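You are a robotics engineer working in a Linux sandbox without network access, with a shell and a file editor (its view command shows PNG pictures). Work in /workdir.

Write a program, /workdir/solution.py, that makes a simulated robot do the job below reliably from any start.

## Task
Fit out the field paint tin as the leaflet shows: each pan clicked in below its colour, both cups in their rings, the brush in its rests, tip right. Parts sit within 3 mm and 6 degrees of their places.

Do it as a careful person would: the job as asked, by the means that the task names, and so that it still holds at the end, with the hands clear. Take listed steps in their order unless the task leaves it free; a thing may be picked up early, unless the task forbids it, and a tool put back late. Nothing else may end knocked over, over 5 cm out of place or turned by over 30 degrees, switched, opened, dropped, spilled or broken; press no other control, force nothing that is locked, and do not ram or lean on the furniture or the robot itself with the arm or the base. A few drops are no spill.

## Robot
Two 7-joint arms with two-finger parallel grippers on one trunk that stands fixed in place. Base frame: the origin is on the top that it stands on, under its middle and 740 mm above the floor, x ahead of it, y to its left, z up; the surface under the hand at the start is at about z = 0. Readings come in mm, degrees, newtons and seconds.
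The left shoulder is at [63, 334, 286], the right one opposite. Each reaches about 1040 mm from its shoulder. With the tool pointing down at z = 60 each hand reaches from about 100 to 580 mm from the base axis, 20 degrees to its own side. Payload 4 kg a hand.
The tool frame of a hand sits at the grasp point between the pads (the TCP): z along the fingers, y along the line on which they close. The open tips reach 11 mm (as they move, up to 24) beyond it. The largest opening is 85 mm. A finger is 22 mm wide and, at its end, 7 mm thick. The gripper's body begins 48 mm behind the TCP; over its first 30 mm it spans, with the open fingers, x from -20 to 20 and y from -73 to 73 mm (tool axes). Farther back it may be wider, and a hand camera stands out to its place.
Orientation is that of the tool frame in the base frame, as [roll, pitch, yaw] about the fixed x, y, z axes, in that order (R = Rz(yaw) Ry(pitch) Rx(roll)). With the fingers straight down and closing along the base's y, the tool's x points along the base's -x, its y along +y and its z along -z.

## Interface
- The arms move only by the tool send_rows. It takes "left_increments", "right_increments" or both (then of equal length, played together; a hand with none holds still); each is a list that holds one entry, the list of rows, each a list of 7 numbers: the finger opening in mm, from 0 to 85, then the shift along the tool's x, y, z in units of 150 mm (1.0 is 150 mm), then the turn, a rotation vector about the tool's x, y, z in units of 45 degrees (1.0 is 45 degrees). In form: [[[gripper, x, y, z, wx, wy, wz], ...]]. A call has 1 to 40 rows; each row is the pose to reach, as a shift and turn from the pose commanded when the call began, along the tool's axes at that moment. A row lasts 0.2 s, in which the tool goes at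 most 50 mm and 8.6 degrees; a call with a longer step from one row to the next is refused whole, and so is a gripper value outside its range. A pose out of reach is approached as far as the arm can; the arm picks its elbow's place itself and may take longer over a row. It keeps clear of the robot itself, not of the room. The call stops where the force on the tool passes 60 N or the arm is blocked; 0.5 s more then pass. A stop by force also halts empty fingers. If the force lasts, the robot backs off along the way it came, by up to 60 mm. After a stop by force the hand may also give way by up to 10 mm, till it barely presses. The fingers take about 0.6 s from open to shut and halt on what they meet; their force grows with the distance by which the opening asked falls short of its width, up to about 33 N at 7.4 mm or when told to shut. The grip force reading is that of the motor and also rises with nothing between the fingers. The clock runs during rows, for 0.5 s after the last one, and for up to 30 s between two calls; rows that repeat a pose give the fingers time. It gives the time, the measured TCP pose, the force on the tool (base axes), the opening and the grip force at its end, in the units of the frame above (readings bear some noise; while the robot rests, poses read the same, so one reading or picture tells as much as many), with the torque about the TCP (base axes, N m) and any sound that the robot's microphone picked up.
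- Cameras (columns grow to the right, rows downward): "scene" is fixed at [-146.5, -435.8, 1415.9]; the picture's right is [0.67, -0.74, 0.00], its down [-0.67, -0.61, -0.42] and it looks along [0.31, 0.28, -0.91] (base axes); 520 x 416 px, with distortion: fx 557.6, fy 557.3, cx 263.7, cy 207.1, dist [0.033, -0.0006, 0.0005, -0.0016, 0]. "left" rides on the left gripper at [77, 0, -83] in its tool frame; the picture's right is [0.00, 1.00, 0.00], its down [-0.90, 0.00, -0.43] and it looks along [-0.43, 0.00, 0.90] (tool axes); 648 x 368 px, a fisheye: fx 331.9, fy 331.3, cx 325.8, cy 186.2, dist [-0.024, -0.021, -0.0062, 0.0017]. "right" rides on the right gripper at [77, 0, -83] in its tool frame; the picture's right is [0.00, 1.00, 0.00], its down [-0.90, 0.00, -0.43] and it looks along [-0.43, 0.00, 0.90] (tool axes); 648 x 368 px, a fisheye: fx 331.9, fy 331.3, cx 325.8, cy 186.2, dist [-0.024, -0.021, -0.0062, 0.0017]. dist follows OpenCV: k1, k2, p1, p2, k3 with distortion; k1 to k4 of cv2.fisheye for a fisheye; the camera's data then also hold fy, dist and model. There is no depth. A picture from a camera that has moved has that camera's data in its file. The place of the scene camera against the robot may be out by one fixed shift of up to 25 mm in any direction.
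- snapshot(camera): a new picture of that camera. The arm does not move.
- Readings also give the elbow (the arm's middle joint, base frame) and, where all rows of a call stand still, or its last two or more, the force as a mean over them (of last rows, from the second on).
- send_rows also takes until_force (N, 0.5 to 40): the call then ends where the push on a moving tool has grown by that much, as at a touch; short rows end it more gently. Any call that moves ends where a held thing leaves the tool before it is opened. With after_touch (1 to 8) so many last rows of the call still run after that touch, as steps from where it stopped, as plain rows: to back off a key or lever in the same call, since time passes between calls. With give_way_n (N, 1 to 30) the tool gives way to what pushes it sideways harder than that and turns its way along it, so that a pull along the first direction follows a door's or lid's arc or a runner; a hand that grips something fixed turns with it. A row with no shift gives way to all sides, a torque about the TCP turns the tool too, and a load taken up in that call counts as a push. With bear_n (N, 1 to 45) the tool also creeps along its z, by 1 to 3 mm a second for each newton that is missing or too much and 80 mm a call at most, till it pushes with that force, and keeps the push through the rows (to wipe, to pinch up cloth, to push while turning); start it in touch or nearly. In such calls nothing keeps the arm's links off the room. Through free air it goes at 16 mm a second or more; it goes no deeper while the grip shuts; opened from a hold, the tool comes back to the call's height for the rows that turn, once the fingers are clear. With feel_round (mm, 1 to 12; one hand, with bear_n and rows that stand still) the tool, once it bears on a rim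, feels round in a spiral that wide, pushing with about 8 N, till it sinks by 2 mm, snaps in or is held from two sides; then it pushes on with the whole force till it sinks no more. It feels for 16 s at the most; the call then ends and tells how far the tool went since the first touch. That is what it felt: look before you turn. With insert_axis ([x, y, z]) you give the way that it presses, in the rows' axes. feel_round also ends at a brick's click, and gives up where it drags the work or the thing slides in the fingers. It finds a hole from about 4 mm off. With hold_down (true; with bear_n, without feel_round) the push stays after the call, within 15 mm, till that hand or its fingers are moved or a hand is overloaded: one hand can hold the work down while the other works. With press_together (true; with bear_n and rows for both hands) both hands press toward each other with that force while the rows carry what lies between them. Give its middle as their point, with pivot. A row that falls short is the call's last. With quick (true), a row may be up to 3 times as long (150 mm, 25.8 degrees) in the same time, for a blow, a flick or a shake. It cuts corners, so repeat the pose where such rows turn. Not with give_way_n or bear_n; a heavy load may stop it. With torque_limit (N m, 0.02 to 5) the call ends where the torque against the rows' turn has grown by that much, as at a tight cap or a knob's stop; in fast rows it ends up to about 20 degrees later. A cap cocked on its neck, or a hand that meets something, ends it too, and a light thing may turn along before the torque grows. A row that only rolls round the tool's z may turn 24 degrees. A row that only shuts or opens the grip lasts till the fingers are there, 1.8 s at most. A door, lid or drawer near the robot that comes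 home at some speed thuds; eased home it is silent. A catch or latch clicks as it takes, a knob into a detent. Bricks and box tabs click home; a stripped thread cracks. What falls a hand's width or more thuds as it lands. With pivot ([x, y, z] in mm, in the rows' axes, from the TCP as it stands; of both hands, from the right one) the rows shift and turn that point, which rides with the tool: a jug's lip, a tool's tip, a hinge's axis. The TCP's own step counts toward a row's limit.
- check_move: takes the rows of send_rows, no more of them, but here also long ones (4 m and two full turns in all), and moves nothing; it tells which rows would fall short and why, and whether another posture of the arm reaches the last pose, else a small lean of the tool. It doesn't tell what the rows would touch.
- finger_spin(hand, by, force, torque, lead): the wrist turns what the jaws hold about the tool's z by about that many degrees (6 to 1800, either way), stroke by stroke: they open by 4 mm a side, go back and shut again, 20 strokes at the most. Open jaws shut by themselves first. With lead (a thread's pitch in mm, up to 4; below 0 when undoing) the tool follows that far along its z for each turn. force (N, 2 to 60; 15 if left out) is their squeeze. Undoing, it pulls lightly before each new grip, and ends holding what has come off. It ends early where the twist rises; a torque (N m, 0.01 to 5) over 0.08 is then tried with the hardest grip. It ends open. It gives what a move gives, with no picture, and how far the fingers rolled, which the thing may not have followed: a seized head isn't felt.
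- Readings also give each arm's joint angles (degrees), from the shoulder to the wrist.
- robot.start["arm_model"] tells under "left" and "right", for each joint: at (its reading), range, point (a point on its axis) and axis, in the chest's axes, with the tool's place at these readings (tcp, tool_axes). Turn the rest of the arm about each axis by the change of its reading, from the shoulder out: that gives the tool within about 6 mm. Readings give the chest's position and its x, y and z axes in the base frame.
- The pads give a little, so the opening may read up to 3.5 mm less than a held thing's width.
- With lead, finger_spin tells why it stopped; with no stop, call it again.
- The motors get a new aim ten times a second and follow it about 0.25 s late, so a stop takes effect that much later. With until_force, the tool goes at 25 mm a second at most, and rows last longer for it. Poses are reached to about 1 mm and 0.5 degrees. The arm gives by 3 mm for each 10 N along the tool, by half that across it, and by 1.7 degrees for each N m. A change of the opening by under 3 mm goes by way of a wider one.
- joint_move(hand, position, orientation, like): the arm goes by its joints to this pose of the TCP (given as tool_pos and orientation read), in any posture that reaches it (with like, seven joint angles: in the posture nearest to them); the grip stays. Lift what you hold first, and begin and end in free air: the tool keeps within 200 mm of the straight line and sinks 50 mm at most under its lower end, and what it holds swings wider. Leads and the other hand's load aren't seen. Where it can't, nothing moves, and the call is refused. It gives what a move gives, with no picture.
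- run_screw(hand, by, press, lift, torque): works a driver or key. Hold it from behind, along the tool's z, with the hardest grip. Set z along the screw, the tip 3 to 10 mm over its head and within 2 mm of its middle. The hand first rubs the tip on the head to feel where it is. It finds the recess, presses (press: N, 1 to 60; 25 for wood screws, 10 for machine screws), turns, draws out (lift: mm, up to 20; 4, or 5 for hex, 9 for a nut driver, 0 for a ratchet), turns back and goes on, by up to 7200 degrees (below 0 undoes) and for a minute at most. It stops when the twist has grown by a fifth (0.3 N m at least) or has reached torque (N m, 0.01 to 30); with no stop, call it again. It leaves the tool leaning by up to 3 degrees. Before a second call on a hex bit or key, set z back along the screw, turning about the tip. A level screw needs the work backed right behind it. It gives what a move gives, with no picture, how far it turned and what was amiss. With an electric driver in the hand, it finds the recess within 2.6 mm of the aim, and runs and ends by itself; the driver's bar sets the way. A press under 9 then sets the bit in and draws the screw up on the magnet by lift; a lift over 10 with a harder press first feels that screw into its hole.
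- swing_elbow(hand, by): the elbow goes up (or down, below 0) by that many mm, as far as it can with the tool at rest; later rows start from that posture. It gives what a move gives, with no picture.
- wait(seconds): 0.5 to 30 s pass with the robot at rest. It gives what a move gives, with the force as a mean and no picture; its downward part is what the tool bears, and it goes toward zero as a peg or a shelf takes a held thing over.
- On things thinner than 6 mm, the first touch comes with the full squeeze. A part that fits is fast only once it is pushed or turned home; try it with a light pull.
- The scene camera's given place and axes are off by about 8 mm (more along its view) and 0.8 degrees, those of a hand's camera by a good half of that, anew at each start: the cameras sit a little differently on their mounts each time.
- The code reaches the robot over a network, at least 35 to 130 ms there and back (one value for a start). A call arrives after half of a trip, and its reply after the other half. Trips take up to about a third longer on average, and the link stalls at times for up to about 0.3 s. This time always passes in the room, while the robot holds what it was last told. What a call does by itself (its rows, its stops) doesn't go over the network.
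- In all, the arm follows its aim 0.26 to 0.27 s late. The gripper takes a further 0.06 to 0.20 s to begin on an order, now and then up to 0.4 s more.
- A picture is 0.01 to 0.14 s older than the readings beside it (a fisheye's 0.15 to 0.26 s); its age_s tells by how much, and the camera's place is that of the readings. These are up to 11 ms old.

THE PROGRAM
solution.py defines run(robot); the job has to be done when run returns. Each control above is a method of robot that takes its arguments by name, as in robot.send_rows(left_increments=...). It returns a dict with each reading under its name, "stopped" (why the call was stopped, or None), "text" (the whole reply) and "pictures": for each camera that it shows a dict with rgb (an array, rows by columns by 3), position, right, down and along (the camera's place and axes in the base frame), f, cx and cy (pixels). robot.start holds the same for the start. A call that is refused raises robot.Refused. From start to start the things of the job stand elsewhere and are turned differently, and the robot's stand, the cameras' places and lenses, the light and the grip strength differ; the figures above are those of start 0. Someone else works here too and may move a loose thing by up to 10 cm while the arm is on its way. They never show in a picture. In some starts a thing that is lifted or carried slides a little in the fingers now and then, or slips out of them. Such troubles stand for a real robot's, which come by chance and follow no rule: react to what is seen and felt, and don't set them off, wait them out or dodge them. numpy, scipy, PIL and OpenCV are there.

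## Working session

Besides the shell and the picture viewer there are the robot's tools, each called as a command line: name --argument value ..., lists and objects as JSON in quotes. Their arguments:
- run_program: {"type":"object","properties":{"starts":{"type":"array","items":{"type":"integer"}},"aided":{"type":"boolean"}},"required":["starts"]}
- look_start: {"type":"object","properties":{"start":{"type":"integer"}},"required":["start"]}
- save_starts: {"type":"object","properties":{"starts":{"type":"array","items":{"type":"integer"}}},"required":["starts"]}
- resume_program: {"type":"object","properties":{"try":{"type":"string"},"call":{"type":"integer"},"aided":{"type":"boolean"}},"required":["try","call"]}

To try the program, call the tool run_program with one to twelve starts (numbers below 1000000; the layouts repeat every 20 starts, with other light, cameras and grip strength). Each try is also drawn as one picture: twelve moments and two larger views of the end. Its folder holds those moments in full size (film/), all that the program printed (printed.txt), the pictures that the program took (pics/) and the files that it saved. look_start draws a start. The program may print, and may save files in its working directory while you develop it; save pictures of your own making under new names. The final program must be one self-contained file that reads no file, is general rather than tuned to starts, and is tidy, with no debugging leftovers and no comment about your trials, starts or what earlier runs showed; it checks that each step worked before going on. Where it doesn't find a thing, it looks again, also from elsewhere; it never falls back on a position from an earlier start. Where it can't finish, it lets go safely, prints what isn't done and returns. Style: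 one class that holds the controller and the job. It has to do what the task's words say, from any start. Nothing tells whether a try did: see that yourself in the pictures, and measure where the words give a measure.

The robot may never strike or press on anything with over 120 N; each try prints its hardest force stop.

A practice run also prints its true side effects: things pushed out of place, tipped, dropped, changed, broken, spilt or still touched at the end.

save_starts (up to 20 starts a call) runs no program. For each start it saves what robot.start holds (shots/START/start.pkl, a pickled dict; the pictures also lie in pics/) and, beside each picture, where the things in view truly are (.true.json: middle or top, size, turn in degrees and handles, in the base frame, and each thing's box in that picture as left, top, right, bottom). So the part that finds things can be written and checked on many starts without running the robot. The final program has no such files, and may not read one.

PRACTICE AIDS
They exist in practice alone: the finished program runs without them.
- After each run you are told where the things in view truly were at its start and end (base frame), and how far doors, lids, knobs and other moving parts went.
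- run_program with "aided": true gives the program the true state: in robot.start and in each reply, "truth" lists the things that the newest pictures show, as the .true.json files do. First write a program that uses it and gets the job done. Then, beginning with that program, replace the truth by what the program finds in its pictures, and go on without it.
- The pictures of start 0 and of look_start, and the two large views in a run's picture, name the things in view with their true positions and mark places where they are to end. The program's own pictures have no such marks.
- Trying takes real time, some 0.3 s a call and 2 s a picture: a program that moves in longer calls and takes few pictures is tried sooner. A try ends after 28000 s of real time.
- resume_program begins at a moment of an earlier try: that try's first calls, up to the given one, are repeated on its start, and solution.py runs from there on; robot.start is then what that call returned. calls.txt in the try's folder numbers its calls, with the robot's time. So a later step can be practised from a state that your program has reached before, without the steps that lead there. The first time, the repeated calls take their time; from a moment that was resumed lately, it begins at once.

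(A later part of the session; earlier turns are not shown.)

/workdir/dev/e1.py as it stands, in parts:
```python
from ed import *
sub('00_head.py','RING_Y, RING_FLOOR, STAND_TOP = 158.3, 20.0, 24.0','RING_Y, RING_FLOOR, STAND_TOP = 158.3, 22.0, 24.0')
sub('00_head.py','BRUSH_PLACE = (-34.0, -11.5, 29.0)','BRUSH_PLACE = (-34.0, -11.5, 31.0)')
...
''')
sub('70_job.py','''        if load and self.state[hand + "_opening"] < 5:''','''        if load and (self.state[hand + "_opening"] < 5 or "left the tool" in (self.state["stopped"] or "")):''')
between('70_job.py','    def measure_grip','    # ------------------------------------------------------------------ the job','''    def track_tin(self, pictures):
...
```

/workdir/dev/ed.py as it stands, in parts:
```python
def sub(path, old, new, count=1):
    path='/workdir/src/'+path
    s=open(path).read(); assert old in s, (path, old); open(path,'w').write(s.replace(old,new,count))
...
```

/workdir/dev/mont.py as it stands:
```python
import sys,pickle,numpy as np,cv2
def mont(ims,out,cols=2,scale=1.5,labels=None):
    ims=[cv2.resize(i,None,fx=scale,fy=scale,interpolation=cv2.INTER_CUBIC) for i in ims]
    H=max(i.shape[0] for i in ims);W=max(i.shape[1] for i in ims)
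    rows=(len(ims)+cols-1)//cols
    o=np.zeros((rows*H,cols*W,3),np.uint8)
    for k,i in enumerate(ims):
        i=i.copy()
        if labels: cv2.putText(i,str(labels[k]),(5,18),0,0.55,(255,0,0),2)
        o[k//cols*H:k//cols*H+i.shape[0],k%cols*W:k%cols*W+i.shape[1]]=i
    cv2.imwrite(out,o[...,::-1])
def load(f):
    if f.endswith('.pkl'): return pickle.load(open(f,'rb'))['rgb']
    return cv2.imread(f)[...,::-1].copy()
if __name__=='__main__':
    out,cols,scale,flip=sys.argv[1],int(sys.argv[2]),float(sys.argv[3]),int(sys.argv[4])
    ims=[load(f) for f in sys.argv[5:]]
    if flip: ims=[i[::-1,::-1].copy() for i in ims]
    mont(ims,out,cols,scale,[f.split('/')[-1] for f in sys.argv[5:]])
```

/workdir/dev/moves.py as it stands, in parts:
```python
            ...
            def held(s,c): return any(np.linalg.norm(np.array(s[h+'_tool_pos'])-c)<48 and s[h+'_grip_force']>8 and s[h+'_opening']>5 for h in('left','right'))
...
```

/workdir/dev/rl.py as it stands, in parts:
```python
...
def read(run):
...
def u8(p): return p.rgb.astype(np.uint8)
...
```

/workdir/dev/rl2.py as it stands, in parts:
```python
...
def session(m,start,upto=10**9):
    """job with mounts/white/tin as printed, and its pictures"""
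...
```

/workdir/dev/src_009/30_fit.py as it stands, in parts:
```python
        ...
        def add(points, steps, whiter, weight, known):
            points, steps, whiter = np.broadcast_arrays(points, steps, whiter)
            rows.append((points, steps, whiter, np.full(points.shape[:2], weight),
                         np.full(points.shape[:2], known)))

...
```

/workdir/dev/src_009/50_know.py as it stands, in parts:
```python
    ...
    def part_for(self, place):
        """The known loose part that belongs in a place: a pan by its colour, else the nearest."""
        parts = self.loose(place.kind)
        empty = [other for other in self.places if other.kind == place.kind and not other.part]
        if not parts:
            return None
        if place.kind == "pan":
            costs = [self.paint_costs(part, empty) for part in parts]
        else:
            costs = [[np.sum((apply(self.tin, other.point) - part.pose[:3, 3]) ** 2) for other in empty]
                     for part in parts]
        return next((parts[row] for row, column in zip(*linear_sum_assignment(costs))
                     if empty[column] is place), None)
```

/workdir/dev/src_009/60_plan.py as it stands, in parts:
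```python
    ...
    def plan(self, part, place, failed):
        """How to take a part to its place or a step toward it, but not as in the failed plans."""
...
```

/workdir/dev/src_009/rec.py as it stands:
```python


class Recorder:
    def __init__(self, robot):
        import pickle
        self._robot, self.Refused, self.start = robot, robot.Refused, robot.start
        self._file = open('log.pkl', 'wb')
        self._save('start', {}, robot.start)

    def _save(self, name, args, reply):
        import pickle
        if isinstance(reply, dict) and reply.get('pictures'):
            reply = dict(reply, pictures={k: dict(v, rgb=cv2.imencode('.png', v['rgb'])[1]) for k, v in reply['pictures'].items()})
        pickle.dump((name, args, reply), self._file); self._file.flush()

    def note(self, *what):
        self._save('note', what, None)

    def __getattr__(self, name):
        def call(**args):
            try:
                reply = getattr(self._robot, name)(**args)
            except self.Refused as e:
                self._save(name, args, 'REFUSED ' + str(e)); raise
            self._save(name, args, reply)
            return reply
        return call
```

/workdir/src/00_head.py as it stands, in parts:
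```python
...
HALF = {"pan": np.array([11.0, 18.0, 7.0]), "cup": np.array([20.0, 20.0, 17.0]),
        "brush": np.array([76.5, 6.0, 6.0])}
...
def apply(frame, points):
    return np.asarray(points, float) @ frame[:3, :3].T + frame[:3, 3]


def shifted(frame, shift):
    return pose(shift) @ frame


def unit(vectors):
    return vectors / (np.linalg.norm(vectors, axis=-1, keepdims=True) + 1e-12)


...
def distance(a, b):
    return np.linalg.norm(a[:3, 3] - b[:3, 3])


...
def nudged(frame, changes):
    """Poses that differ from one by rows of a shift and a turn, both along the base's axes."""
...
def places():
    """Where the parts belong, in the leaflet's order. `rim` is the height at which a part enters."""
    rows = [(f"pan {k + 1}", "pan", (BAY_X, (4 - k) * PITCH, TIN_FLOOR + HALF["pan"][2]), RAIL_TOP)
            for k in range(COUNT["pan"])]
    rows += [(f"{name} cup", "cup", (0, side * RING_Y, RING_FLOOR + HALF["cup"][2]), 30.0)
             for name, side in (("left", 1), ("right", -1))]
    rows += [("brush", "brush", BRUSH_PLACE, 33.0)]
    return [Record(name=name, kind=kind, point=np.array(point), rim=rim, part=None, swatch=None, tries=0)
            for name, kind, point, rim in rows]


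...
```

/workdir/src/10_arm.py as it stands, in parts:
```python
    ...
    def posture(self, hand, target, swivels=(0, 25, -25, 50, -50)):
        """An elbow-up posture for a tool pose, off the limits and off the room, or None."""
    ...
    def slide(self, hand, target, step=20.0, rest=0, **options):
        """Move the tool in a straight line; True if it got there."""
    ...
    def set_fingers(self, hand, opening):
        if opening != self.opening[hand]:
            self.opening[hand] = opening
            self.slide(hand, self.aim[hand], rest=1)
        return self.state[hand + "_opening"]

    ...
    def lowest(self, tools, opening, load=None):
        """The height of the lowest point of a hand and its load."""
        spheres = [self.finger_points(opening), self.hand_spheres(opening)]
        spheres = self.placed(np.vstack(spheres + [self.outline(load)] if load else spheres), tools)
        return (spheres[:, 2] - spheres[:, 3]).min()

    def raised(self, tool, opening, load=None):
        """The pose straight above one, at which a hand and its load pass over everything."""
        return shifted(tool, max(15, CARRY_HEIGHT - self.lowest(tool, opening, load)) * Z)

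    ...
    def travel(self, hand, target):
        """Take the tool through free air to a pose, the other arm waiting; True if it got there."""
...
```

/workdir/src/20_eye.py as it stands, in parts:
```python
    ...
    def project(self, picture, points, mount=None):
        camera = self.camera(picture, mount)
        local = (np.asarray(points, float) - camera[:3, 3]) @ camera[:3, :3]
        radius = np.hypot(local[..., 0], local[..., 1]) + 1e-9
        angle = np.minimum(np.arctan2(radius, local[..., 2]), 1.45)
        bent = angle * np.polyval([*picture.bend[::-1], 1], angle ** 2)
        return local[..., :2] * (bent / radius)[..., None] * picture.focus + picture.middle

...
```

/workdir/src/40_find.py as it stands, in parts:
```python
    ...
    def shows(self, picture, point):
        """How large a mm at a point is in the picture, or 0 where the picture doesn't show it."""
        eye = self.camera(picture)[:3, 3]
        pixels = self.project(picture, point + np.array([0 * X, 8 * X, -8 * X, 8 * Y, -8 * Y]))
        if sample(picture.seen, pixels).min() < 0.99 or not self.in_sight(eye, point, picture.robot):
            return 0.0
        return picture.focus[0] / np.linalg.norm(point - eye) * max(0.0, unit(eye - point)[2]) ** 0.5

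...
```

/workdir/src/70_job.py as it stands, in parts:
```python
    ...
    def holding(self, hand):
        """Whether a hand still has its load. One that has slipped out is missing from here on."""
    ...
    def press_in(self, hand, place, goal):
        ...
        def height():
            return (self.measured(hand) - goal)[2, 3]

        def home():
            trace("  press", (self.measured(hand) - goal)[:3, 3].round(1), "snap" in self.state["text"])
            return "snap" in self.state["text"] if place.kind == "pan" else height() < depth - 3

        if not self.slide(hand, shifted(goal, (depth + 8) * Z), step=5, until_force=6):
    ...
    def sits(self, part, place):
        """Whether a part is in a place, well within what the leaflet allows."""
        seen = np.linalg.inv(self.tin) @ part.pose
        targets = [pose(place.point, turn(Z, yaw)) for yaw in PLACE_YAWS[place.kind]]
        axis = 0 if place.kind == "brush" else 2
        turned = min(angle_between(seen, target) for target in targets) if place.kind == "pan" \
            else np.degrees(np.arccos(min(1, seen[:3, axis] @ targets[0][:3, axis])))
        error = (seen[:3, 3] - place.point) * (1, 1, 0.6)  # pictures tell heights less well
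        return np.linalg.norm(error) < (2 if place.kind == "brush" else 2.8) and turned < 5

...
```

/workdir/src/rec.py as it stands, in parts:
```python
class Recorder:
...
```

run_program --starts '[107,114,108,111]' --aided true

```text
start 107: the program ran to its end; ended at 1038 s after 454 calls; force stops 0; side effects: none; picture: runs/010_start107/film.png
truly, at the start (base frame, mm): water cup middle [382.0, 51.0, 35.0], turned 99.0 degrees; water cup middle [410.0, -400.0, 35.0], turned -90.0 degrees; pocket brush middle [299.0, -355.0, 30.0], turned -90.0 degrees; yellow paint pan middle [219.0, 233.0, 25.0], turned -146.0 degrees; orange paint pan middle [101.0, -426.0, 11.0], turned -17.0 degrees; red paint pan middle [104.0, 184.0, 11.0], turned 40.0 degrees; pink paint pan middle [340.0, 180.0, 25.0], turned -98.0 degrees; purple paint pan middle [330.0, -430.0, 25.0], turned -86.0 degrees; blue paint pan middle [330.0, 110.0, 25.0], turned -90.0 degrees; teal paint pan middle [118.0, 72.0, 11.0], turned 11.0 degrees; green paint pan middle [260.0, -430.0, 25.0], turned -82.0 degrees; brown paint pan middle [260.0, 110.0, 25.0], turned -93.0 degrees; field paint tin lid middle [373.0, -130.0, 28.0], turned to -0.0 degrees (shut 180.0, open 0.0); field paint tin middle [255.0, -130.0, 26.0], turned -90.0 degrees; drawing board middle [295.0, -130.0, 15.0], turned -90.0 degrees; paint tin leaflet middle [580.0, 170.0, 133.0], turned -90.0 degrees
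truly, at the end (base frame, mm): water cup middle [255.0, 29.0, 39.0], turned 98.0 degrees; water cup middle [256.0, -289.0, 39.0], turned 0.0 degrees; pocket brush middle [222.0, -142.0, 31.0], turned -180.0 degrees; yellow paint pan middle [271.0, -26.0, 29.0], turned 90.0 degrees; orange paint pan middle [271.0, -52.0, 29.0], turned 91.0 degrees; red paint pan middle [271.0, -78.0, 29.0], turned -90.0 degrees; pink paint pan middle [271.0, -104.0, 29.0], turned -90.0 degrees; purple paint pan middle [272.0, -130.0, 29.0], turned -90.0 degrees; blue paint pan middle [272.0, -156.0, 29.0], turned -90.0 degrees; teal paint pan middle [272.0, -182.0, 29.0], turned 91.0 degrees; green paint pan middle [272.0, -208.0, 29.0], turned 90.0 degrees; brown paint pan middle [272.0, -234.0, 29.0], turned -90.0 degrees; paint tin leaflet middle [580.0, 170.0, 133.0], turned -90.0 degrees; blue painting shirt middle [583.0, -601.0, 38.0]; washing basket middle [577.0, -590.0, 30.0], turned -90.0 degrees; yellow painting shirt middle [572.0, -289.0, 38.0]
truly, parts that move: field paint tin lid turns from 180 (shut) to 0 (open) degrees: -0 at the start, -0 to -0 on the way, -0 at the end
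430.1 right None [ 395. -480.   25.] [0. 0. 1.] lean 0 cost 8
  confirm [ 0.2  0.4 -0.1] 0.2 33 0.98
  press [-0.1  0.7  0. ] True
plan pan 3 478.7 right 0 [104. 184.  11.] [-1. -0.  0.] lean 30 cost 84 [ 394. -480.   25.] [0. 0. 1.]
  confirm [-1.2 -0.3 -0.2] 0.1 19 0.79
  confirm [-0.6 -1.   0. ] 0.2 30 0.97
plan pan 3 525.5 right None [ 393. -481.   25.] [ 0. -0.  1.] lean 0 cost 2
  confirm [-0.8 -0.4 -0.1] 0.2 33 0.97
  press [ 0.2  0.  -0.2] True
plan pan 4 568.0 left None [341. 180.  25.] [ 0. -0.  1.] lean 0 cost 3
  confirm [-0.   0.1  0. ] 0.1 32 0.98
  press [ 0.7 -0.7  2.8] False
  press [0.5 0.6 0. ] True
plan pan 5 611.5 right None [ 331. -430.   25.] [-0. -0.  1.] lean 0 cost 2
  confirm [-0.4 -0.7 -0.1] 0.0 31 0.98
  press [0.  0.1 2.9] True
plan pan 6 652.2 left None [331. 110.  25.] [-0. -0.  1.] lean 0 cost 2
  confirm [-0.  -0.2 -0.1] 0.3 32 0.98
  press [-0.2 -0.8  0.4] True
plan pan 7 694.6 left 1 [119.  72.  11.] [-1.  0. -0.] lean 0 cost 35 [356. 139.  29.] [-1.  0.  0.]
  confirm [-0.1 -0.2 -0. ] 0.1 13 0.94
  confirm [-0.1 -3.3  0. ] 0.2 12 0.86
plan pan 7 724.2 left 0 [356. 136.  29.] [-1.  0.  0.] lean 45 cost 56 [376. 159.  25.] [0. 0. 1.]
  confirm [ 0.7 -0.4 -0.1] 0.3 20 0.95
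  confirm [1.4 0.3 0.1] 0.2 19 0.77
plan pan 7 758.7 left None [377. 160.  25.] [ 0. -0.  1.] lean 0 cost 2
  confirm [ 0.1  0.3 -0. ] 0.4 32 0.98
  press [ 0.1 -0.2  0.1] True
plan pan 8 789.5 right None [ 261. -430.   25.] [0. 0. 1.] lean 10 cost 16
  confirm [-0.3 -0.7 -0.1] 0.2 23 0.82
  press [ 0.3  1.1 -0.1] True
plan pan 9 830.5 left None [261. 110.  25.] [-0.  0.  1.] lean 0 cost 2
  confirm [ 0.2 -0.2 -0. ] 0.1 32 0.98
  press [0.1 0.3 0.3] True
inspect ('pan 5', 0.82, [0.3, -0.2, -0.3]) ('pan 1', 0.93, [0.3, -0.5, -0.3]) [('pan 9', 0.94, [0.4, 0.1, -0.2])]
plan left cup 887.8 left None [382.  51.  35.] [ 0. -0.  1.] lean 0 cost 2
  confirm [ 0.4 -0.3  0.1] 0.3 24 0.89
  press [-0.2  0.5 -0.2] False
plan right cup 924.1 right None [ 411. -400.   35.] [0. 0. 1.] lean 10 cost 15
  confirm [-0.7 -0.8 -0.1] 0.3 26 0.9
  press [ 0.9  0.2 -0.3] False
inspect ('pan 5', 0.88, [0.4, 0.0, -1.0]) ('left cup', 0.97, [-0.1, 1.6, -1.0]) [('right cup', 0.97, [0.2, -0.7, -1.2])]
plan brush 984.9 right None [ 299. -355.   30.] [-0. -0.  1.] lean 7 cost 4
  confirm [ 0.2  0.1 -0.4] 0.1 25 0.86
  press [ 0.9 -0.1 -1. ] False
inspect ('brush', 0.86, [0.3, -0.4, -1.6]) ('left cup', 0.98, [-0.0, 1.7, -1.3]) [('brush', 0.86, [0.3, -0.4, -1.6])]
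The tin is fitted out.

start 114: the program ran to its end; ended at 972 s after 418 calls; force stops 0; side effects: none; picture: runs/010_start114/film.png
truly, at the start (base frame, mm): water cup middle [448.0, 23.0, 35.0], turned -92.0 degrees; water cup middle [410.0, -450.0, 35.0], turned -90.0 degrees; pocket brush middle [299.0, -405.0, 30.0], turned -90.0 degrees; yellow paint pan middle [270.0, 130.0, 25.0], turned -83.0 degrees; orange paint pan middle [149.0, -535.0, 25.0], turned 134.0 degrees; red paint pan middle [120.0, 74.0, 17.0], turned -91.0 degrees; pink paint pan middle [340.0, 130.0, 25.0], turned -98.0 degrees; purple paint pan middle [330.0, -480.0, 25.0], turned -86.0 degrees; blue paint pan middle [330.0, 60.0, 25.0], turned -90.0 degrees; teal paint pan middle [113.0, -28.0, 11.0], turned 159.0 degrees; green paint pan middle [208.0, -472.0, 25.0], turned 86.0 degrees; brown paint pan middle [260.0, 60.0, 25.0], turned -93.0 degrees; field paint tin lid middle [373.0, -180.0, 28.0], turned to -0.0 degrees (shut 180.0, open 0.0); paint tin leaflet middle [580.0, 120.0, 133.0], turned -90.0 degrees; field paint tin middle [255.0, -180.0, 26.0], turned -90.0 degrees; drawing board middle [295.0, -180.0, 15.0], turned -90.0 degrees
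truly, at the end (base frame, mm): water cup middle [254.0, -22.0, 39.0], turned -123.0 degrees; water cup middle [254.0, -339.0, 39.0], turned -8.0 degrees; pocket brush middle [220.0, -192.0, 31.0], turned -180.0 degrees; yellow paint pan middle [270.0, -76.0, 29.0], turned -90.0 degrees; orange paint pan middle [270.0, -102.0, 29.0], turned 90.0 degrees; red paint pan middle [270.0, -128.0, 29.0], turned 90.0 degrees; pink paint pan middle [270.0, -154.0, 29.0], turned -90.0 degrees; purple paint pan middle [270.0, -180.0, 29.0], turned -90.0 degrees; blue paint pan middle [270.0, -206.0, 29.0], turned -90.0 degrees; teal paint pan middle [270.0, -232.0, 29.0], turned 90.0 degrees; green paint pan middle [270.0, -258.0, 29.0], turned -90.0 degrees; brown paint pan middle [270.0, -284.0, 29.0], turned -90.0 degrees; blue painting shirt middle [583.0, -651.0, 38.0]; washing basket middle [577.0, -640.0, 30.0], turned -90.0 degrees; paint tin leaflet middle [580.0, 120.0, 133.0], turned -90.0 degrees; yellow painting shirt middle [572.0, -339.0, 38.0]
truly, parts that move: field paint tin lid turns from 180 (shut) to 0 (open) degrees: -0 at the start, -0 to -0 on the way, -0 at the end
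 0.9  0.1 -0.2] True
examine pan [113. -28.  11.] [([113.0, -28.0, 11.0], [-1.0, 0.0, 0.0], 35, 0.94), ([112.0, -28.0, 11.0], [-1.0, -0.0, 0.1], 31, 0.95)]
plan pan 7 438.6 left 1 [113. -28.  11.] [-1.  0.  0.] lean 15 cost 37 [154.  10.  29.] [-1.  0.  0.]
  confirm [0.2 0.  0. ] 0.2 11 0.91
  confirm [-0.   0.8  0. ] 0.8 10 0.83
plan pan 7 468.6 left 0 [154.  10.  29.] [-1. -0.  0.] lean 45 cost 59 [154.  10.  25.] [0. 0. 1.]
  confirm [ 0.  -1.2 -0.1] 0.3 22 0.95
plan pan 7 479.0 left 0 [154.   9.  29.] [-1. -0. -0.] lean 30 cost 63 [154.  10.  25.] [0. 0. 1.]
  confirm [-0.1  0.4 -0.3] 0.1 15 0.68
  confirm [ 0.3 -0.1  0.1] 0.1 29 0.97
plan pan 7 515.7 left None [154.   9.  25.] [0. 0. 1.] lean 0 cost 2
  confirm [ 0.1 -0.1 -0. ] 0.1 31 0.98
  press [0.8 0.2 0.2] True
plan pan 8 556.3 right None [ 208. -472.   25.] [ 0. -0.  1.] lean 10 cost 14
  confirm [ 0.5 -0.3  0. ] 0.4 29 0.96
  press [0.9 0.6 0.1] True
plan pan 9 598.1 left None [259.  60.  25.] [-0.  0.  1.] lean 0 cost 2
  confirm [ 0.4 -0.3 -0. ] 0.0 32 0.98
  press [ 0.9 -0.2  0.1] True
inspect ('pan 4', 0.75, [0.3, 0.2, -0.8]) ('pan 4', 0.75, [0.3, 0.2, -0.8]) [('pan 9', 0.93, [0.2, -0.3, -0.8])]
examine cup [447.  23.  36.] [([448.0, 23.0, 35.0], [0.0, 0.0, 1.0], 74, 0.94), ([448.0, 23.0, 35.0], [0.0, 0.0, 1.0], 58, 0.9)]
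plan left cup 694.3 left None [448.  23.  35.] [0. 0. 1.] lean 0 cost 5
  confirm [0.2 0.4 0.1] 0.4 18 0.77
  press [ 0.6  0.3 -0.1] False
plan right cup 733.0 right None [ 409. -450.   35.] [0. 0. 1.] lean 10 cost 15
  confirm [ 0.2 -0.4  0. ] 0.1 23 0.87
  press [ 1.2 -0.6  3.9] False
The right cup doesn't sit as it should.
inspect ('pan 4', 0.75, [0.5, 0.1, -0.3]) ('right cup', 0.95, [0.5, -1.6, 1.6]) [('right cup', 0.95, [0.5, -1.6, 1.6])]
  fit cup [ 254. -340.   41.] [0.  0.1 1. ] 3 66 0.94
examine cup [ 254. -340.   41.] [([254.0, -340.0, 41.0], [-0.0, 0.1, 1.0], 62, 0.94), ([256.0, -343.0, 35.0], [-0.0, 0.0, 1.0], 5, 0.43)]
plan right cup 843.2 right None [ 254. -340.   41.] [-0.   0.1  1. ] lean 12 cost 17
  confirm [0.2 0.  0.2] 0.5 23 0.84
  press [-0.2 -0.1 -0.5] False
inspect ('pan 4', 0.77, [0.4, 0.1, -0.3]) ('pan 2', 0.88, [0.6, 0.0, -0.5]) [('right cup', 0.95, [-0.1, -0.6, -0.3])]
plan brush 899.9 right None [ 298. -405.   30.] [0. 0. 1.] lean 10 cost 8
  confirm [ 0.6  0.1 -0.3] 0.1 23 0.83
  press [ 0.3  0.7 -0.2] False
inspect ('pan 4', 0.78, [0.3, 0.1, -0.9]) ('pan 6', 0.89, [0.3, -0.2, -1.2]) [('brush', 0.89, [0.0, 0.5, -1.2])]
The tin is fitted out.

start 108: the program ran to its end; ended at 833 s after 371 calls; force stops 0; side effects: none; picture: runs/010_start108/film.png
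truly, at the start (base frame, mm): water cup middle [426.0, 150.0, 35.0], turned -23.0 degrees; water cup middle [460.0, -300.0, 35.0], turned -90.0 degrees; pocket brush middle [349.0, -255.0, 30.0], turned -90.0 degrees; yellow paint pan middle [320.0, 280.0, 25.0], turned -83.0 degrees; orange paint pan middle [187.0, -293.0, 25.0], turned -55.0 degrees; red paint pan middle [178.0, 372.0, 11.0], turned -179.0 degrees; pink paint pan middle [390.0, 280.0, 25.0], turned -98.0 degrees; purple paint pan middle [380.0, -330.0, 25.0], turned -86.0 degrees; blue paint pan middle [380.0, 210.0, 25.0], turned -90.0 degrees; teal paint pan middle [188.0, 234.0, 25.0], turned -108.0 degrees; green paint pan middle [251.0, -308.0, 25.0], turned -102.0 degrees; brown paint pan middle [310.0, 210.0, 25.0], turned -93.0 degrees; field paint tin lid middle [423.0, -30.0, 28.0], turned to -0.0 degrees (shut 180.0, open 0.0); field paint tin middle [305.0, -30.0, 26.0], turned -90.0 degrees; drawing board middle [345.0, -30.0, 15.0], turned -90.0 degrees; paint tin leaflet middle [630.0, 270.0, 133.0], turned -90.0 degrees
truly, at the end (base frame, mm): water cup middle [304.0, 129.0, 39.0], turned -23.0 degrees; water cup middle [304.0, -188.0, 39.0], turned -97.0 degrees; pocket brush middle [270.0, -40.0, 31.0], turned -180.0 degrees; yellow paint pan middle [320.0, 75.0, 29.0], turned -90.0 degrees; orange paint pan middle [320.0, 49.0, 29.0], turned 90.0 degrees; red paint pan middle [320.0, 23.0, 29.0], turned 90.0 degrees; pink paint pan middle [320.0, -3.0, 29.0], turned -89.0 degrees; purple paint pan middle [320.0, -29.0, 29.0], turned -90.0 degrees; blue paint pan middle [320.0, -55.0, 29.0], turned -90.0 degrees; teal paint pan middle [320.0, -81.0, 29.0], turned -90.0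 degrees; green paint pan middle [320.0, -107.0, 29.0], turned -89.0 degrees; brown paint pan middle [320.0, -133.0, 29.0], turned -90.0 degrees; paint tin leaflet middle [630.0, 270.0, 133.0], turned -90.0 degrees; blue painting shirt middle [633.0, -501.0, 38.0]; washing basket middle [627.0, -490.0, 30.0], turned -90.0 degrees; field paint tin lid middle [423.0, -29.0, 28.0], turned to -0.0 degrees (shut 180.0, open 0.0)
truly, parts that move: field paint tin lid turns from 180 (shut) to 0 (open) degrees: -0 at the start, -0 to -0 on the way, -0 at the end
0.6 -3.1 -0. ] 0.6 13 0.9
plan pan 3 244.7 left 0 [303. 317.  29.] [-1.  0.  0.] lean 30 cost 50 [303. 321.  25.] [0. 0. 1.]
  confirm [ 0.5  0.2 -0.2] 0.5 26 0.9
  confirm [-0.9 -0.2  0.1] 0.1 30 0.98
plan pan 3 284.0 left None [303. 320.  25.] [0. 0. 1.] lean 5 cost 5
  confirm [ 0.7  0.3 -0. ] 0.1 33 0.98
  press [ 0.6 -0.2 -0.1] True
plan pan 4 311.5 left None [389. 280.  25.] [ 0. -0.  1.] lean 0 cost 3
  confirm [-0.2  0.2  0.1] 0.3 34 0.98
  press [ 0.8  0.2 -0.1] True
plan pan 5 337.3 right None [ 380. -329.   25.] [-0. -0.  1.] lean 0 cost 2
  confirm [-0.2 -0.3  0. ] 0.2 30 0.96
  press [ 0.9 -0.4 -0.2] True
plan pan 6 378.6 left None [380. 210.  25.] [-0.  0.  1.] lean 0 cost 2
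  confirm [-0.6  0.6 -0. ] 0.2 34 0.98
  press [ 0.8 -0.4  0.1] True
plan pan 7 420.1 right None [187. 234.  25.] [-0.  0.  1.] lean 10 cost 43
  confirm [ 0.   0.3 -0.1] 0.2 30 0.98
  press [ 1.3 -1.  -0.3] True
plan pan 8 474.2 left None [ 251. -307.   25.] [0. 0. 1.] lean 0 cost 33
  confirm [-1.  -0.1  0. ] 0.1 32 0.98
  press [ 0.9  0.2 -0.2] True
plan pan 9 516.6 left None [310. 211.  25.] [-0.  0.  1.] lean 0 cost 3
  confirm [-0.6 -0.1  0. ] 2.1 33 0.98
  press [ 1.2 -0.3  0.1] True
inspect ('pan 4', 0.85, [0.6, -0.1, 0.2]) ('pan 1', 0.92, [0.6, -0.4, -0.3]) [('pan 9', 0.95, [0.4, 0.3, -0.0])]
plan left cup 561.7 left None [426. 150.  35.] [ 0. -0.  1.] lean 0 cost 2
  confirm [-0.5  0.2  0.1] 0.4 27 0.92
  press [ 0.1 -0.   0. ] False
plan right cup 596.2 right None [ 460. -299.   35.] [0. 0. 1.] lean 0 cost 2
  confirm [-0.2 -0.1  0.1] 0.3 26 0.91
  press [ 0.3 -0.5  3.6] False
The right cup doesn't sit as it should.
inspect ('pan 5', 0.78, [0.7, -0.0, 0.3]) ('right cup', 0.94, [1.5, -0.9, 1.7]) [('right cup', 0.94, [1.5, -0.9, 1.7])]
  fit cup [ 305. -188.   40.] [0.  0.1 1. ] 3 59 0.85
examine cup [ 305. -188.   40.] [([305.0, -188.0, 41.0], [0.0, 0.1, 1.0], 55, 0.85), ([303.0, -186.0, 41.0], [-0.0, 0.2, 1.0], 28, 0.63)]
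plan right cup 707.8 right None [ 305. -188.   41.] [0.  0.1 1. ] lean 7 cost 5
  confirm [-0.2  0.2  0.1] 1.4 25 0.9
  press [ 0.4 -0.5 -0.6] False
inspect ('pan 4', 0.75, [0.7, 0.1, -0.3]) ('pan 1', 0.88, [0.8, -0.1, -0.4]) [('right cup', 0.92, [0.1, -0.4, -0.0])]
plan brush 762.0 right None [ 348. -254.   30.] [-0.  0.  1.] lean 0 cost -5
  confirm [ 0.4  0.3 -0.6] 0.2 22 0.81
  press [ 0.3  0.6 -1.1] False
inspect ('pan 5', 0.73, [0.6, 0.1, -0.4]) ('brush', 0.87, [0.6, 1.1, -0.1]) [('brush', 0.87, [0.6, 1.1, -0.1])]
The tin is fitted out.

start 111: the program ran to its end; ended at 970 s after 392 calls; force stops 0; side effects: none; picture: runs/010_start111/film.png
truly, at the start (base frame, mm): water cup middle [410.0, 90.0, 35.0], turned -90.0 degrees; water cup middle [410.0, -450.0, 35.0], turned -90.0 degrees; pocket brush middle [299.0, -405.0, 30.0], turned -90.0 degrees; yellow paint pan middle [214.0, 129.0, 25.0], turned -20.0 degrees; orange paint pan middle [109.0, -501.0, 11.0], turned 157.0 degrees; red paint pan middle [169.0, 171.0, 25.0], turned 170.0 degrees; pink paint pan middle [340.0, 130.0, 25.0], turned -98.0 degrees; purple paint pan middle [330.0, -480.0, 25.0], turned -86.0 degrees; blue paint pan middle [330.0, 60.0, 25.0], turned -90.0 degrees; teal paint pan middle [97.0, 10.0, 7.0], turned -59.0 degrees; green paint pan middle [220.0, -524.0, 25.0], turned 174.0 degrees; brown paint pan middle [260.0, 60.0, 25.0], turned -93.0 degrees; field paint tin lid middle [373.0, -180.0, 28.0], turned to -0.0 degrees (shut 180.0, open 0.0); drawing board middle [295.0, -180.0, 15.0], turned -90.0 degrees; paint tin leaflet middle [580.0, 120.0, 133.0], turned -90.0 degrees; field paint tin middle [255.0, -180.0, 26.0], turned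 -90.0 degrees
truly, at the end (base frame, mm): water cup middle [254.0, -21.0, 39.0], turned -90.0 degrees; water cup middle [254.0, -338.0, 39.0], turned -11.0 degrees; pocket brush middle [220.0, -190.0, 31.0], turned 180.0 degrees; yellow paint pan middle [270.0, -75.0, 29.0], turned -90.0 degrees; orange paint pan middle [270.0, -101.0, 29.0], turned 90.0 degrees; red paint pan middle [270.0, -127.0, 29.0], turned 90.0 degrees; pink paint pan middle [270.0, -153.0, 29.0], turned -90.0 degrees; purple paint pan middle [270.0, -179.0, 29.0], turned -90.0 degrees; blue paint pan middle [270.0, -205.0, 29.0], turned -90.0 degrees; teal paint pan middle [270.0, -231.0, 29.0], turned 89.0 degrees; green paint pan middle [270.0, -257.0, 29.0], turned -90.0 degrees; brown paint pan middle [270.0, -283.0, 29.0], turned -90.0 degrees; blue painting shirt middle [583.0, -651.0, 38.0]; washing basket middle [577.0, -640.0, 30.0], turned -90.0 degrees; paint tin leaflet middle [580.0, 120.0, 133.0], turned -90.0 degrees; yellow painting shirt middle [571.0, -339.0, 38.0]
truly, parts that move: field paint tin lid turns from 180 (shut) to 0 (open) degrees: -0 at the start, -0 to -0 on the way, -0 at the end
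  press [ 0.4 -0.6  2.2] True
plan pan 3 318.7 left None [168. 171.  25.] [ 0. -0.  1.] lean 15 cost 23
  confirm [-0.2  0.3  0.1] 0.1 31 0.93
  press [ 0.6  0.6 -0.1] True
plan pan 4 375.5 left None [339. 130.  25.] [0. 0. 1.] lean 0 cost 3
  confirm [ 0.4  0.7 -0. ] 0.2 32 0.98
  press [ 0.8 -0.2  2.5] True
plan pan 5 400.8 right None [ 330. -479.   25.] [-0. -0.  1.] lean 0 cost 2
  confirm [ 0.5 -0.8  0. ] 0.2 31 0.98
  press [ 0.8  0.  -0. ] True
plan pan 6 443.1 left None [329.  60.  25.] [-0. -0.  1.] lean 0 cost 2
  confirm [ 0.3  0.5 -0. ] 0.1 32 0.98
  press [ 1.1 -0.1  0.3] True
plan pan 7 486.5 left 0 [96. 10.  7.] [0. 0. 1.] lean 15 cost 32 [153.  11.  25.] [0. 0. 1.]
  confirm [0.1 0.2 0. ] 0.2 27 0.97
  confirm [-1.   0.6 -0. ] 0.0 26 0.94
plan pan 7 524.4 left None [152.  12.  25.] [-0. -0.  1.] lean 0 cost 5
  confirm [ 0.4 -0.2  0. ] 0.4 31 0.98
  press [ 1.  -1.  -0.2] True
plan pan 8 561.0 right None [ 220. -523.   25.] [-0.  0.  1.] lean 10 cost 23
  confirm [ 0.6 -0.2 -0.1] 0.3 29 0.96
  press [ 0.8 -0.  -0.2] True
plan pan 9 599.9 left None [259.  61.  25.] [-0. -0.  1.] lean 0 cost 2
  confirm [-0. -0. -0.] 2.8 31 0.98
  press [ 1.  -0.5  2.7] True
inspect ('pan 4', 0.74, [0.5, -0.0, -0.6]) ('pan 1', 0.85, [0.5, 0.1, -0.8]) [('pan 9', 0.94, [0.5, -0.0, -0.6])]
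plan left cup 665.6 left None [409.  90.  35.] [0. 0. 1.] lean 0 cost 2
  confirm [0.4 0.6 0. ] 0.2 25 0.91
  press [ 0.3 -0.1  0.2] False
plan right cup 725.6 right None [ 409. -449.   35.] [0. 0. 1.] lean 10 cost 15
  confirm [ 0.1 -0.4  0.1] 0.1 26 0.92
  press [ 0.5 -0.4  3.7] False
The right cup doesn't sit as it should.
inspect ('pan 4', 0.76, [0.3, 0.0, -0.6]) ('right cup', 0.95, [0.6, -1.5, 1.0]) [('right cup', 0.95, [0.6, -1.5, 1.0])]
  fit cup [ 254. -338.   41.] [-0.   0.1  1. ] 3 65 0.93
examine cup [ 254. -338.   41.] [([254.0, -339.0, 40.0], [-0.0, 0.1, 1.0], 54, 0.87), ([255.0, -341.0, 36.0], [-0.0, 0.0, 1.0], 4, 0.43)]
plan right cup 837.5 right None [ 254. -339.   40.] [-0.   0.1  1. ] lean 12 cost 17
  confirm [0.2 0.1 0. ] 0.8 22 0.82
  press [ 0.5 -0.7 -1.4] False
inspect ('pan 4', 0.76, [0.7, -0.0, -0.7]) ('pan 1', 0.85, [0.5, 0.1, -0.7]) [('right cup', 0.97, [0.5, -0.3, -0.5])]
plan brush 896.4 right None [ 298. -404.   30.] [-0.  0.  1.] lean 10 cost 8
  confirm [ 0.3 -0.  -0.1] 0.2 24 0.84
  press [ 0.4 -0.  -0.4] False
inspect ('pan 4', 0.8, [0.4, -0.1, -0.7]) ('pan 1', 0.86, [0.4, 0.0, -0.8]) [('brush', 0.92, [0.4, 0.2, -0.4])]
The tin is fitted out.
```

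```bash
cd /workdir/dev; cat > t_cup.py <<'EOF'
from rl import *
import sys
for run in sys.argv[1:]:
    L=read('/workdir/runs/'+run); print('==',run); on=0
    for k,(n,a,r) in enumerate(L):
        if not isinstance(r,dict) or 'left_tool_pos' not in r: continue
        for h in ('left','right'):
            p=np.array(r[h+'_tool_pos'])
            cups=[t for t in r.get('truth') or [] if 'cup' in t['name'] and np.linalg.norm(np.array(t['centre'])[:2]-p[:2])<15]
            if cups and p[2]<85 and cups[0]['centre'][0]<330 and n=='send_rows':
                rows=a.get(h+'_increments')
                print(k,h[0],len(rows[0]),{x:y for x,y in a.items() if 'incr' not in x},p,'F',r[h+'_force'],'op',r[h+'_opening'],'cup',cups[0]['centre'],cups[0]['tilt'],(r['stopped'] or '')[:200])
EOF
python t_cup.py 010_start114 010_start108 010_start111 | cut -c1-330
```

```text
== 010_start114
321 l 6 {'until_force': 6} [253.5 -23.6  77.5] F [0.2, 0.3, -0.7] op 40.0 cup [253.0, -23.0, 55.0] 1 
322 l 14 {'until_force': 8} [254.3 -22.8  61.9] F [0.1, 0.9, 0.9] op 40.0 cup [254.0, -22.0, 39.0] 0 stopped in row 14 (left hand): the force on the tool changed by as much as was asked; the commanded pose now lies on the row's line, as far along as the tool got
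323 l 2 {} [254.3 -22.8  61.8] F [-0.4, -0.7, 0.4] op 47.7 cup [254.0, -22.0, 39.0] 0 
337 r 6 {'until_force': 6} [ 257.8 -341.2   78.5] F [-0.8, -0.3, 0.4] op 39.2 cup [253.0, -339.0, 55.0] 1 
338 r 14 {'until_force': 8} [ 258.7 -341.8   66.7] F [2.2, -0.7, 0.6] op 39.2 cup [254.0, -339.0, 43.0] 1 stopped in row 11 (right hand): the force on the tool changed by as much as was asked; the commanded pose now lies on the row's line, as far along as the tool got
339 r 2 {} [ 257.1 -341.    66.7] F [0.1, -0.1, -0.9] op 48.2 cup [254.0, -340.0, 41.0] 6 
377 r 6 {'until_force': 8} [ 259.3 -338.9   64.2] F [-0.1, 0.1, 0.4] op 54.4 cup [254.0, -340.0, 41.0] 6 
378 r 2 {} [ 259.3 -338.9   64.1] F [-0.4, 0.1, 0.0] op 40.1 cup [254.0, -340.0, 41.0] 6 
383 r 6 {'until_force': 6} [ 257.5 -336.1   78.7] F [-0.5, 0.7, -1.4] op 40.1 cup [254.0, -338.0, 55.0] 0 
384 r 14 {'until_force': 8} [ 257.6 -336.4   62.1] F [-0.2, -0.7, 0.0] op 40.1 cup [254.0, -339.0, 39.0] 0 stopped in row 14 (right hand): the force on the tool changed by as much as was asked; the commanded pose now lies on the row's line, as far along as the tool got
385 r 2 {} [ 257.6 -336.4   62. ] F [-0.3, -0.3, 0.2] op 47.8 cup [254.0, -339.0, 39.0] 0 
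== 010_start108
275 l 6 {'until_force': 6} [303.5 129.6  77.9] F [0.5, 1.1, 0.1] op 40.1 cup [304.0, 129.0, 55.0] 1 
276 l 14 {'until_force': 8} [303.6 129.5  62. ] F [-0.1, 0.9, 0.6] op 40.1 cup [304.0, 129.0, 39.0] 0 stopped in row 14 (left hand): the force on the tool changed by as much as was asked; the commanded pose now lies on the row's line, as far along as the tool got
277 l 2 {} [303.6 129.5  61.9] F [0.2, 0.1, -0.1] op 48.1 cup [304.0, 129.0, 39.0] 0 
292 r 6 {'until_force': 6} [ 302.9 -187.2   77.9] F [0.1, -0.2, -0.9] op 39.5 cup [303.0, -187.0, 55.0] 0 
293 r 14 {'until_force': 8} [ 303.6 -187.5   65.8] F [-0.2, -0.9, 0.6] op 39.5 cup [303.0, -188.0, 43.0] 0 stopped in row 12 (right hand): the force on the tool changed by as much as was asked; the commanded pose now lies on the row's line, as far along as the tool got
294 r 2 {} [ 302.8 -187.    65.8] F [-0.4, 1.0, -0.1] op 48.4 cup [305.0, -188.0, 41.0] 7 
330 r 6 {'until_force': 8} [ 306.9 -189.3   63.6] F [-1.0, 0.4, 0.4] op 54.1 cup [305.0, -188.0, 41.0] 7 
331 r 2 {} [ 307.1 -189.4   63.8] F [-0.3, -0.2, 0.6] op 39.7 cup [304.0, -188.0, 41.0] 7 
336 r 6 {'until_force': 6} [ 303.4 -187.3   77.8] F [-0.3, -0.7, 0.0] op 39.7 cup [303.0, -187.0, 55.0] 1 
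337 r 14 {'until_force': 8} [ 303.6 -187.8   61.6] F [1.2, 0.1, 0.9] op 38.8 cup [304.0, -188.0, 39.0] 0 stopped in row 14 (right hand): the force on the tool changed by as much as was asked; the commanded pose now lies on the row's line, as far along as the tool got
338 r 2 {} [ 303.6 -187.8   61.5] F [-0.4, -0.3, -0.2] op 48.2 cup [304.0, -188.0, 39.0] 0 
== 010_start111
295 l 6 {'until_force': 6} [253.6 -20.2  77.8] F [0.6, -0.3, 0.3] op 39.5 cup [254.0, -21.0, 54.0] 0 
296 l 14 {'until_force': 8} [253.9 -20.6  63.1] F [-0.4, 0.1, 0.6] op 39.5 cup [254.0, -21.0, 39.0] 0 stopped in row 14 (left hand): the force on the tool changed by as much as was asked; the commanded pose now lies on the row's line, as far along as the tool got
297 l 2 {} [253.9 -20.7  63.1] F [-0.2, -0.1, 0.9] op 48.5 cup [254.0, -21.0, 39.0] 0 
311 r 6 {'until_force': 6} [ 257.6 -339.3   78.4] F [1.4, 0.0, 0.7] op 39.5 cup [254.0, -337.0, 54.0] 0 
312 r 14 {'until_force': 8} [ 257.6 -339.6   66.7] F [-0.3, 0.2, 0.1] op 39.5 cup [254.0, -337.0, 43.0] 0 stopped in row 12 (right hand): the force on the tool changed by as much as was asked; the commanded pose now lies on the row's line, as far along as the tool got
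313 r 2 {} [ 257.1 -339.1   66.7] F [-0.1, -0.2, -0.1] op 48.2 cup [254.0, -339.0, 41.0] 6 
351 r 6 {'until_force': 8} [ 258.7 -337.7   64.8] F [-0.8, 0.0, -0.9] op 54.2 cup [254.0, -339.0, 41.0] 6 
352 r 2 {} [ 259.  -337.7   64.9] F [1.5, -0.4, -0.3] op 40.2 cup [254.0, -339.0, 41.0] 6 
357 r 6 {'until_force': 6} [ 258.  -335.3   80.5] F [0.3, 0.5, -0.4] op 40.2 cup [254.0, -337.0, 57.0] 0 
358 r 15 {'until_force': 8} [ 257.8 -335.5   62.6] F [1.0, -1.2, 0.9] op 40.2 cup [254.0, -338.0, 39.0] 0 stopped in row 15 (right hand): the force on the tool changed by as much as was asked; the commanded pose now lies on the row's line, as far along as the tool got
359 r 2 {} [ 257.8 -335.5   62.6] F [0.5, 0.0, -0.2] op 47.7 cup [254.0, -338.0, 39.0] 0 
```

```bash
cd /workdir/dev; cat > /tmp/v.py <<'EOF'
import sys; sys.path.insert(0,'/workdir/dev')
from rl2 import *
m=load()
j,P=session(m,114)
def crop(p,w,r=60,s=5):
    c=j.project(p,w); im=cv2.getRectSubPix(u8(p),(2*r,2*r),tuple(map(float,c))); return cv2.resize(im,None,fx=s,fy=s,interpolation=cv2.INTER_CUBIC)
out=[];lab=[]
for side in (1,-1):
    w=m.apply(j.tin,(0,side*158.3,24))
    V=sorted([p for p in P if p.call<300],key=lambda p:-j.shows(p,w))[:3]
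    out+=[crop(p,w,70,3) for p in V]; lab+=[str(p.call) for p in V]
mont(out,'/workdir/view/a.png',3,1.0,lab)
EOF
python /tmp/v.py; grep -h -o "stopped in row [0-9]* ([a-z]* hand): [^;]*" ../runs/*/calls.txt ../runs/*/printed.txt | sed 's/row [0-9]* ([a-z]* hand)//' | cut -c1-120 | sort | uniq -c | sort -rn | head; python - <<'EOF'
import sys; sys.path.insert(0,'/workdir/dev')
from rl import *
import os
for run in sorted(glob.glob('/workdir/runs/0*')):
    if not os.path.exists(run+'/log.pkl'): continue
    f=open(run+'/log.pkl','rb')
    while True:
        try: n,a,r=pickle.load(f)
        except EOFError: break
        if isinstance(a,dict) and 'feel_round' in a: print(run[-12:],r['stopped'],[l for l in r['text'].split('\n') if 'since' in l or 'heard' in l])
EOF
```

```text
     52 stopped in : the force on the tool changed by as mu []
     11 stopped in : the force on the tool changed by as muc ['heard: snap']
     10 stopped in : the force on the tool changed by as muc []
      9 stopped in : the force on the tool changed by as mu ['heard: snap']
      4 stopped in : the force on the tool changed by as much as was asked
      4 stopped in : the arm was blocked (upper arm on something outside)
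      1 stopped in : the force on the tool changed by as much []
      1 stopped in : it sank and bears again, or is held from ['the left tool went since the first touch: [-0.8, 0.7, -3.4]', 'h
      1 stopped in : it sank and bears again, or is held from ['the left tool went since the first touch: [-0.5, 0.6, -0.8]', 'h
      1 stopped in : it sank and bears again, or is held fro ['the right tool went since the first touch: [1.1, -1.7, 0.2]']
009_start102 stopped in row 2 (left hand): it sank and bears again, or is held from two sides; the commanded pose is now the measured one ['the left tool went since the first touch: [-0.8, 0.7, -3.4]', 'heard: snap']
009_start112 stopped in row 2 (left hand): it sank and bears again, or is held from two sides; the commanded pose is now the measured one ['the left tool went since the first touch: [-0.5, 0.6, -0.8]', 'heard: snap']
010_start107 stopped in row 2 (left hand): it sank and bears again, or is held from two sides; the commanded pose is now the measured one ['the left tool went since the first touch: [-0.3, 1.2, -0.7]', 'heard: snap']
010_start108 stopped in row 2 (left hand): it sank and bears again, or is held from two sides; the commanded pose is now the measured one ['the left tool went since the first touch: [0.2, -0.5, -0.8]', 'heard: snap']
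```

View /workdir/view/a.png

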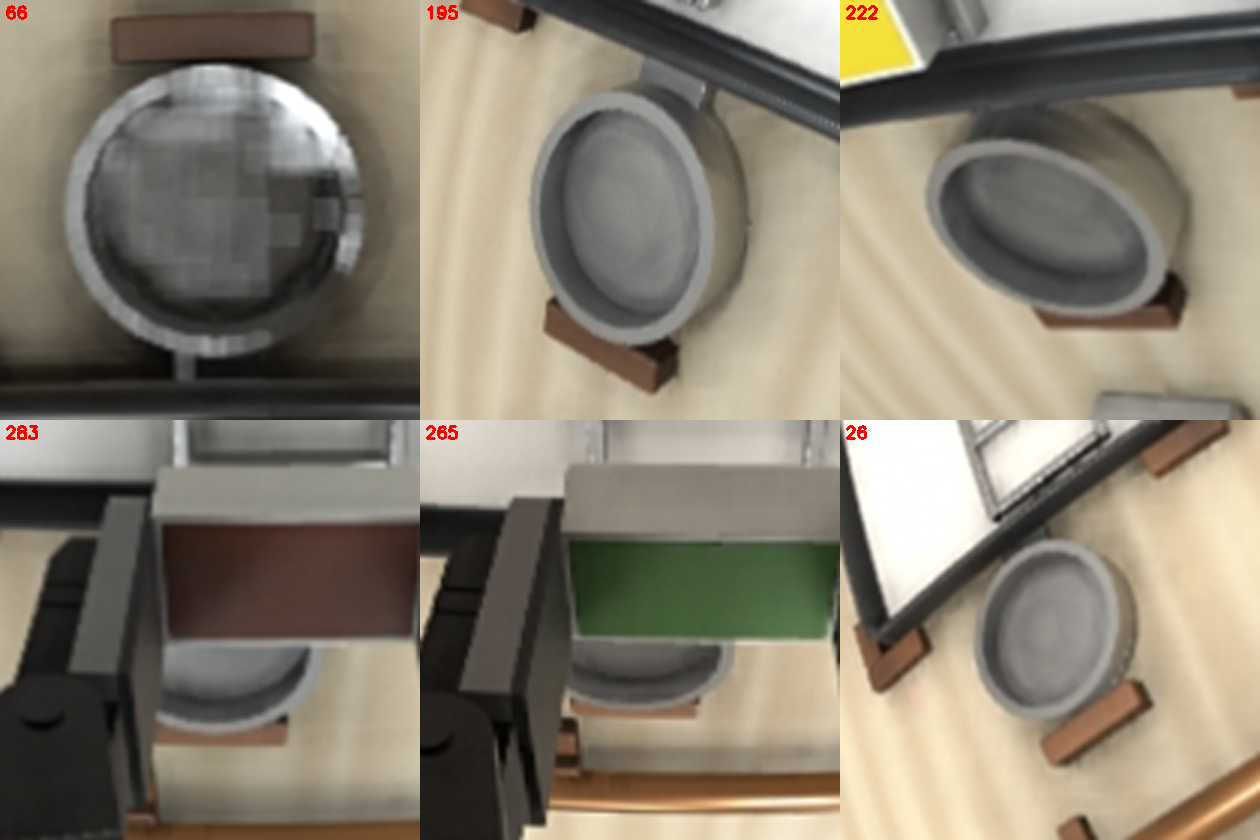

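```bash
cd /workdir/dev; cat > /tmp/e.py <<'EOF'
import sys; sys.path.insert(0,'/workdir/dev')
from ed import *
sub('00_head.py','RING_FLOOR + HALF["cup"][2]), 30.0)','RING_FLOOR + HALF["cup"][2]), 26.0)')
sub('70_job.py','''            return "snap" in self.state["text"] if place.kind == "pan" else height() < depth - 3
''','''            if place.kind == "pan":
                return "snap" in self.state["text"]
            return height() < depth / 2 or "it sank" in self.state["text"]
''')
sub('70_job.py','and turned < 5','and turned < 3.5')
EOF
python /tmp/e.py; cat > ../src/run_drop.py <<'EOF'


class Dropper(PaintTinJob):
    CHANCE = {"pan": 0.55, "cup": 0.8, "brush": 1.0}

    def seat(self, plan, place):
        self.dropped = getattr(self, "dropped", set())
        if not self.dropped:
            self.rng = np.random.default_rng(int(abs(self.tin[0, 3]) * 1000))
        if place.name in self.dropped or self.dropped.add(place.name) or self.rng.random() > self.CHANCE[place.kind]:
            return super().seat(plan, place)
        hand, load = plan.hand, self.held[plan.hand]
        over = self.raised(plan.target @ np.linalg.inv(load.grip), plan.width, load)
        here = self.aim[hand]
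        for _ in range(20):
            back = min(self.rng.uniform(0, 170), distance(here, over)) * unit(here[:3, 3] - over[:3, 3])
            tilt = self.rng.normal(0, {"pan": 10, "cup": 18, "brush": 4}[place.kind], 2)
            tool = nudged(over, np.r_[back + np.r_[self.rng.normal(0, 12, 2), self.rng.uniform(0, 25)], tilt, self.rng.normal(0, 25)])[0]
            tool = shifted(tool, max(0, 68 - self.lowest(tool, plan.width, load)) * Z)
            end = shifted(tool, -45 * unit(back + 1e-3) * (X + Y))
            if self.posture(hand, end) is not None and self.travel(hand, tool):
                if not self.holding(hand):
                    return
                self.opening[hand] = plan.width + 25
                self.slide(hand, end, step=22)
                self.set_fingers(hand, 0)
                print("DROP", place.name, apply(np.linalg.inv(self.tin), tool[:3, 3]).round(), self.state["time_s"])
                self.holding(hand)
                return
            if not self.holding(hand):
                return
        return super().seat(plan, place)


def run(robot):
    np.set_printoptions(suppress=True, linewidth=200, legacy="1.25")
    Recorder.LIMIT = 2600
    Dropper(Recorder(robot)).run()
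EOF
cd ..; ./build.sh rec.py run_drop.py
```

```text
(no output)
```

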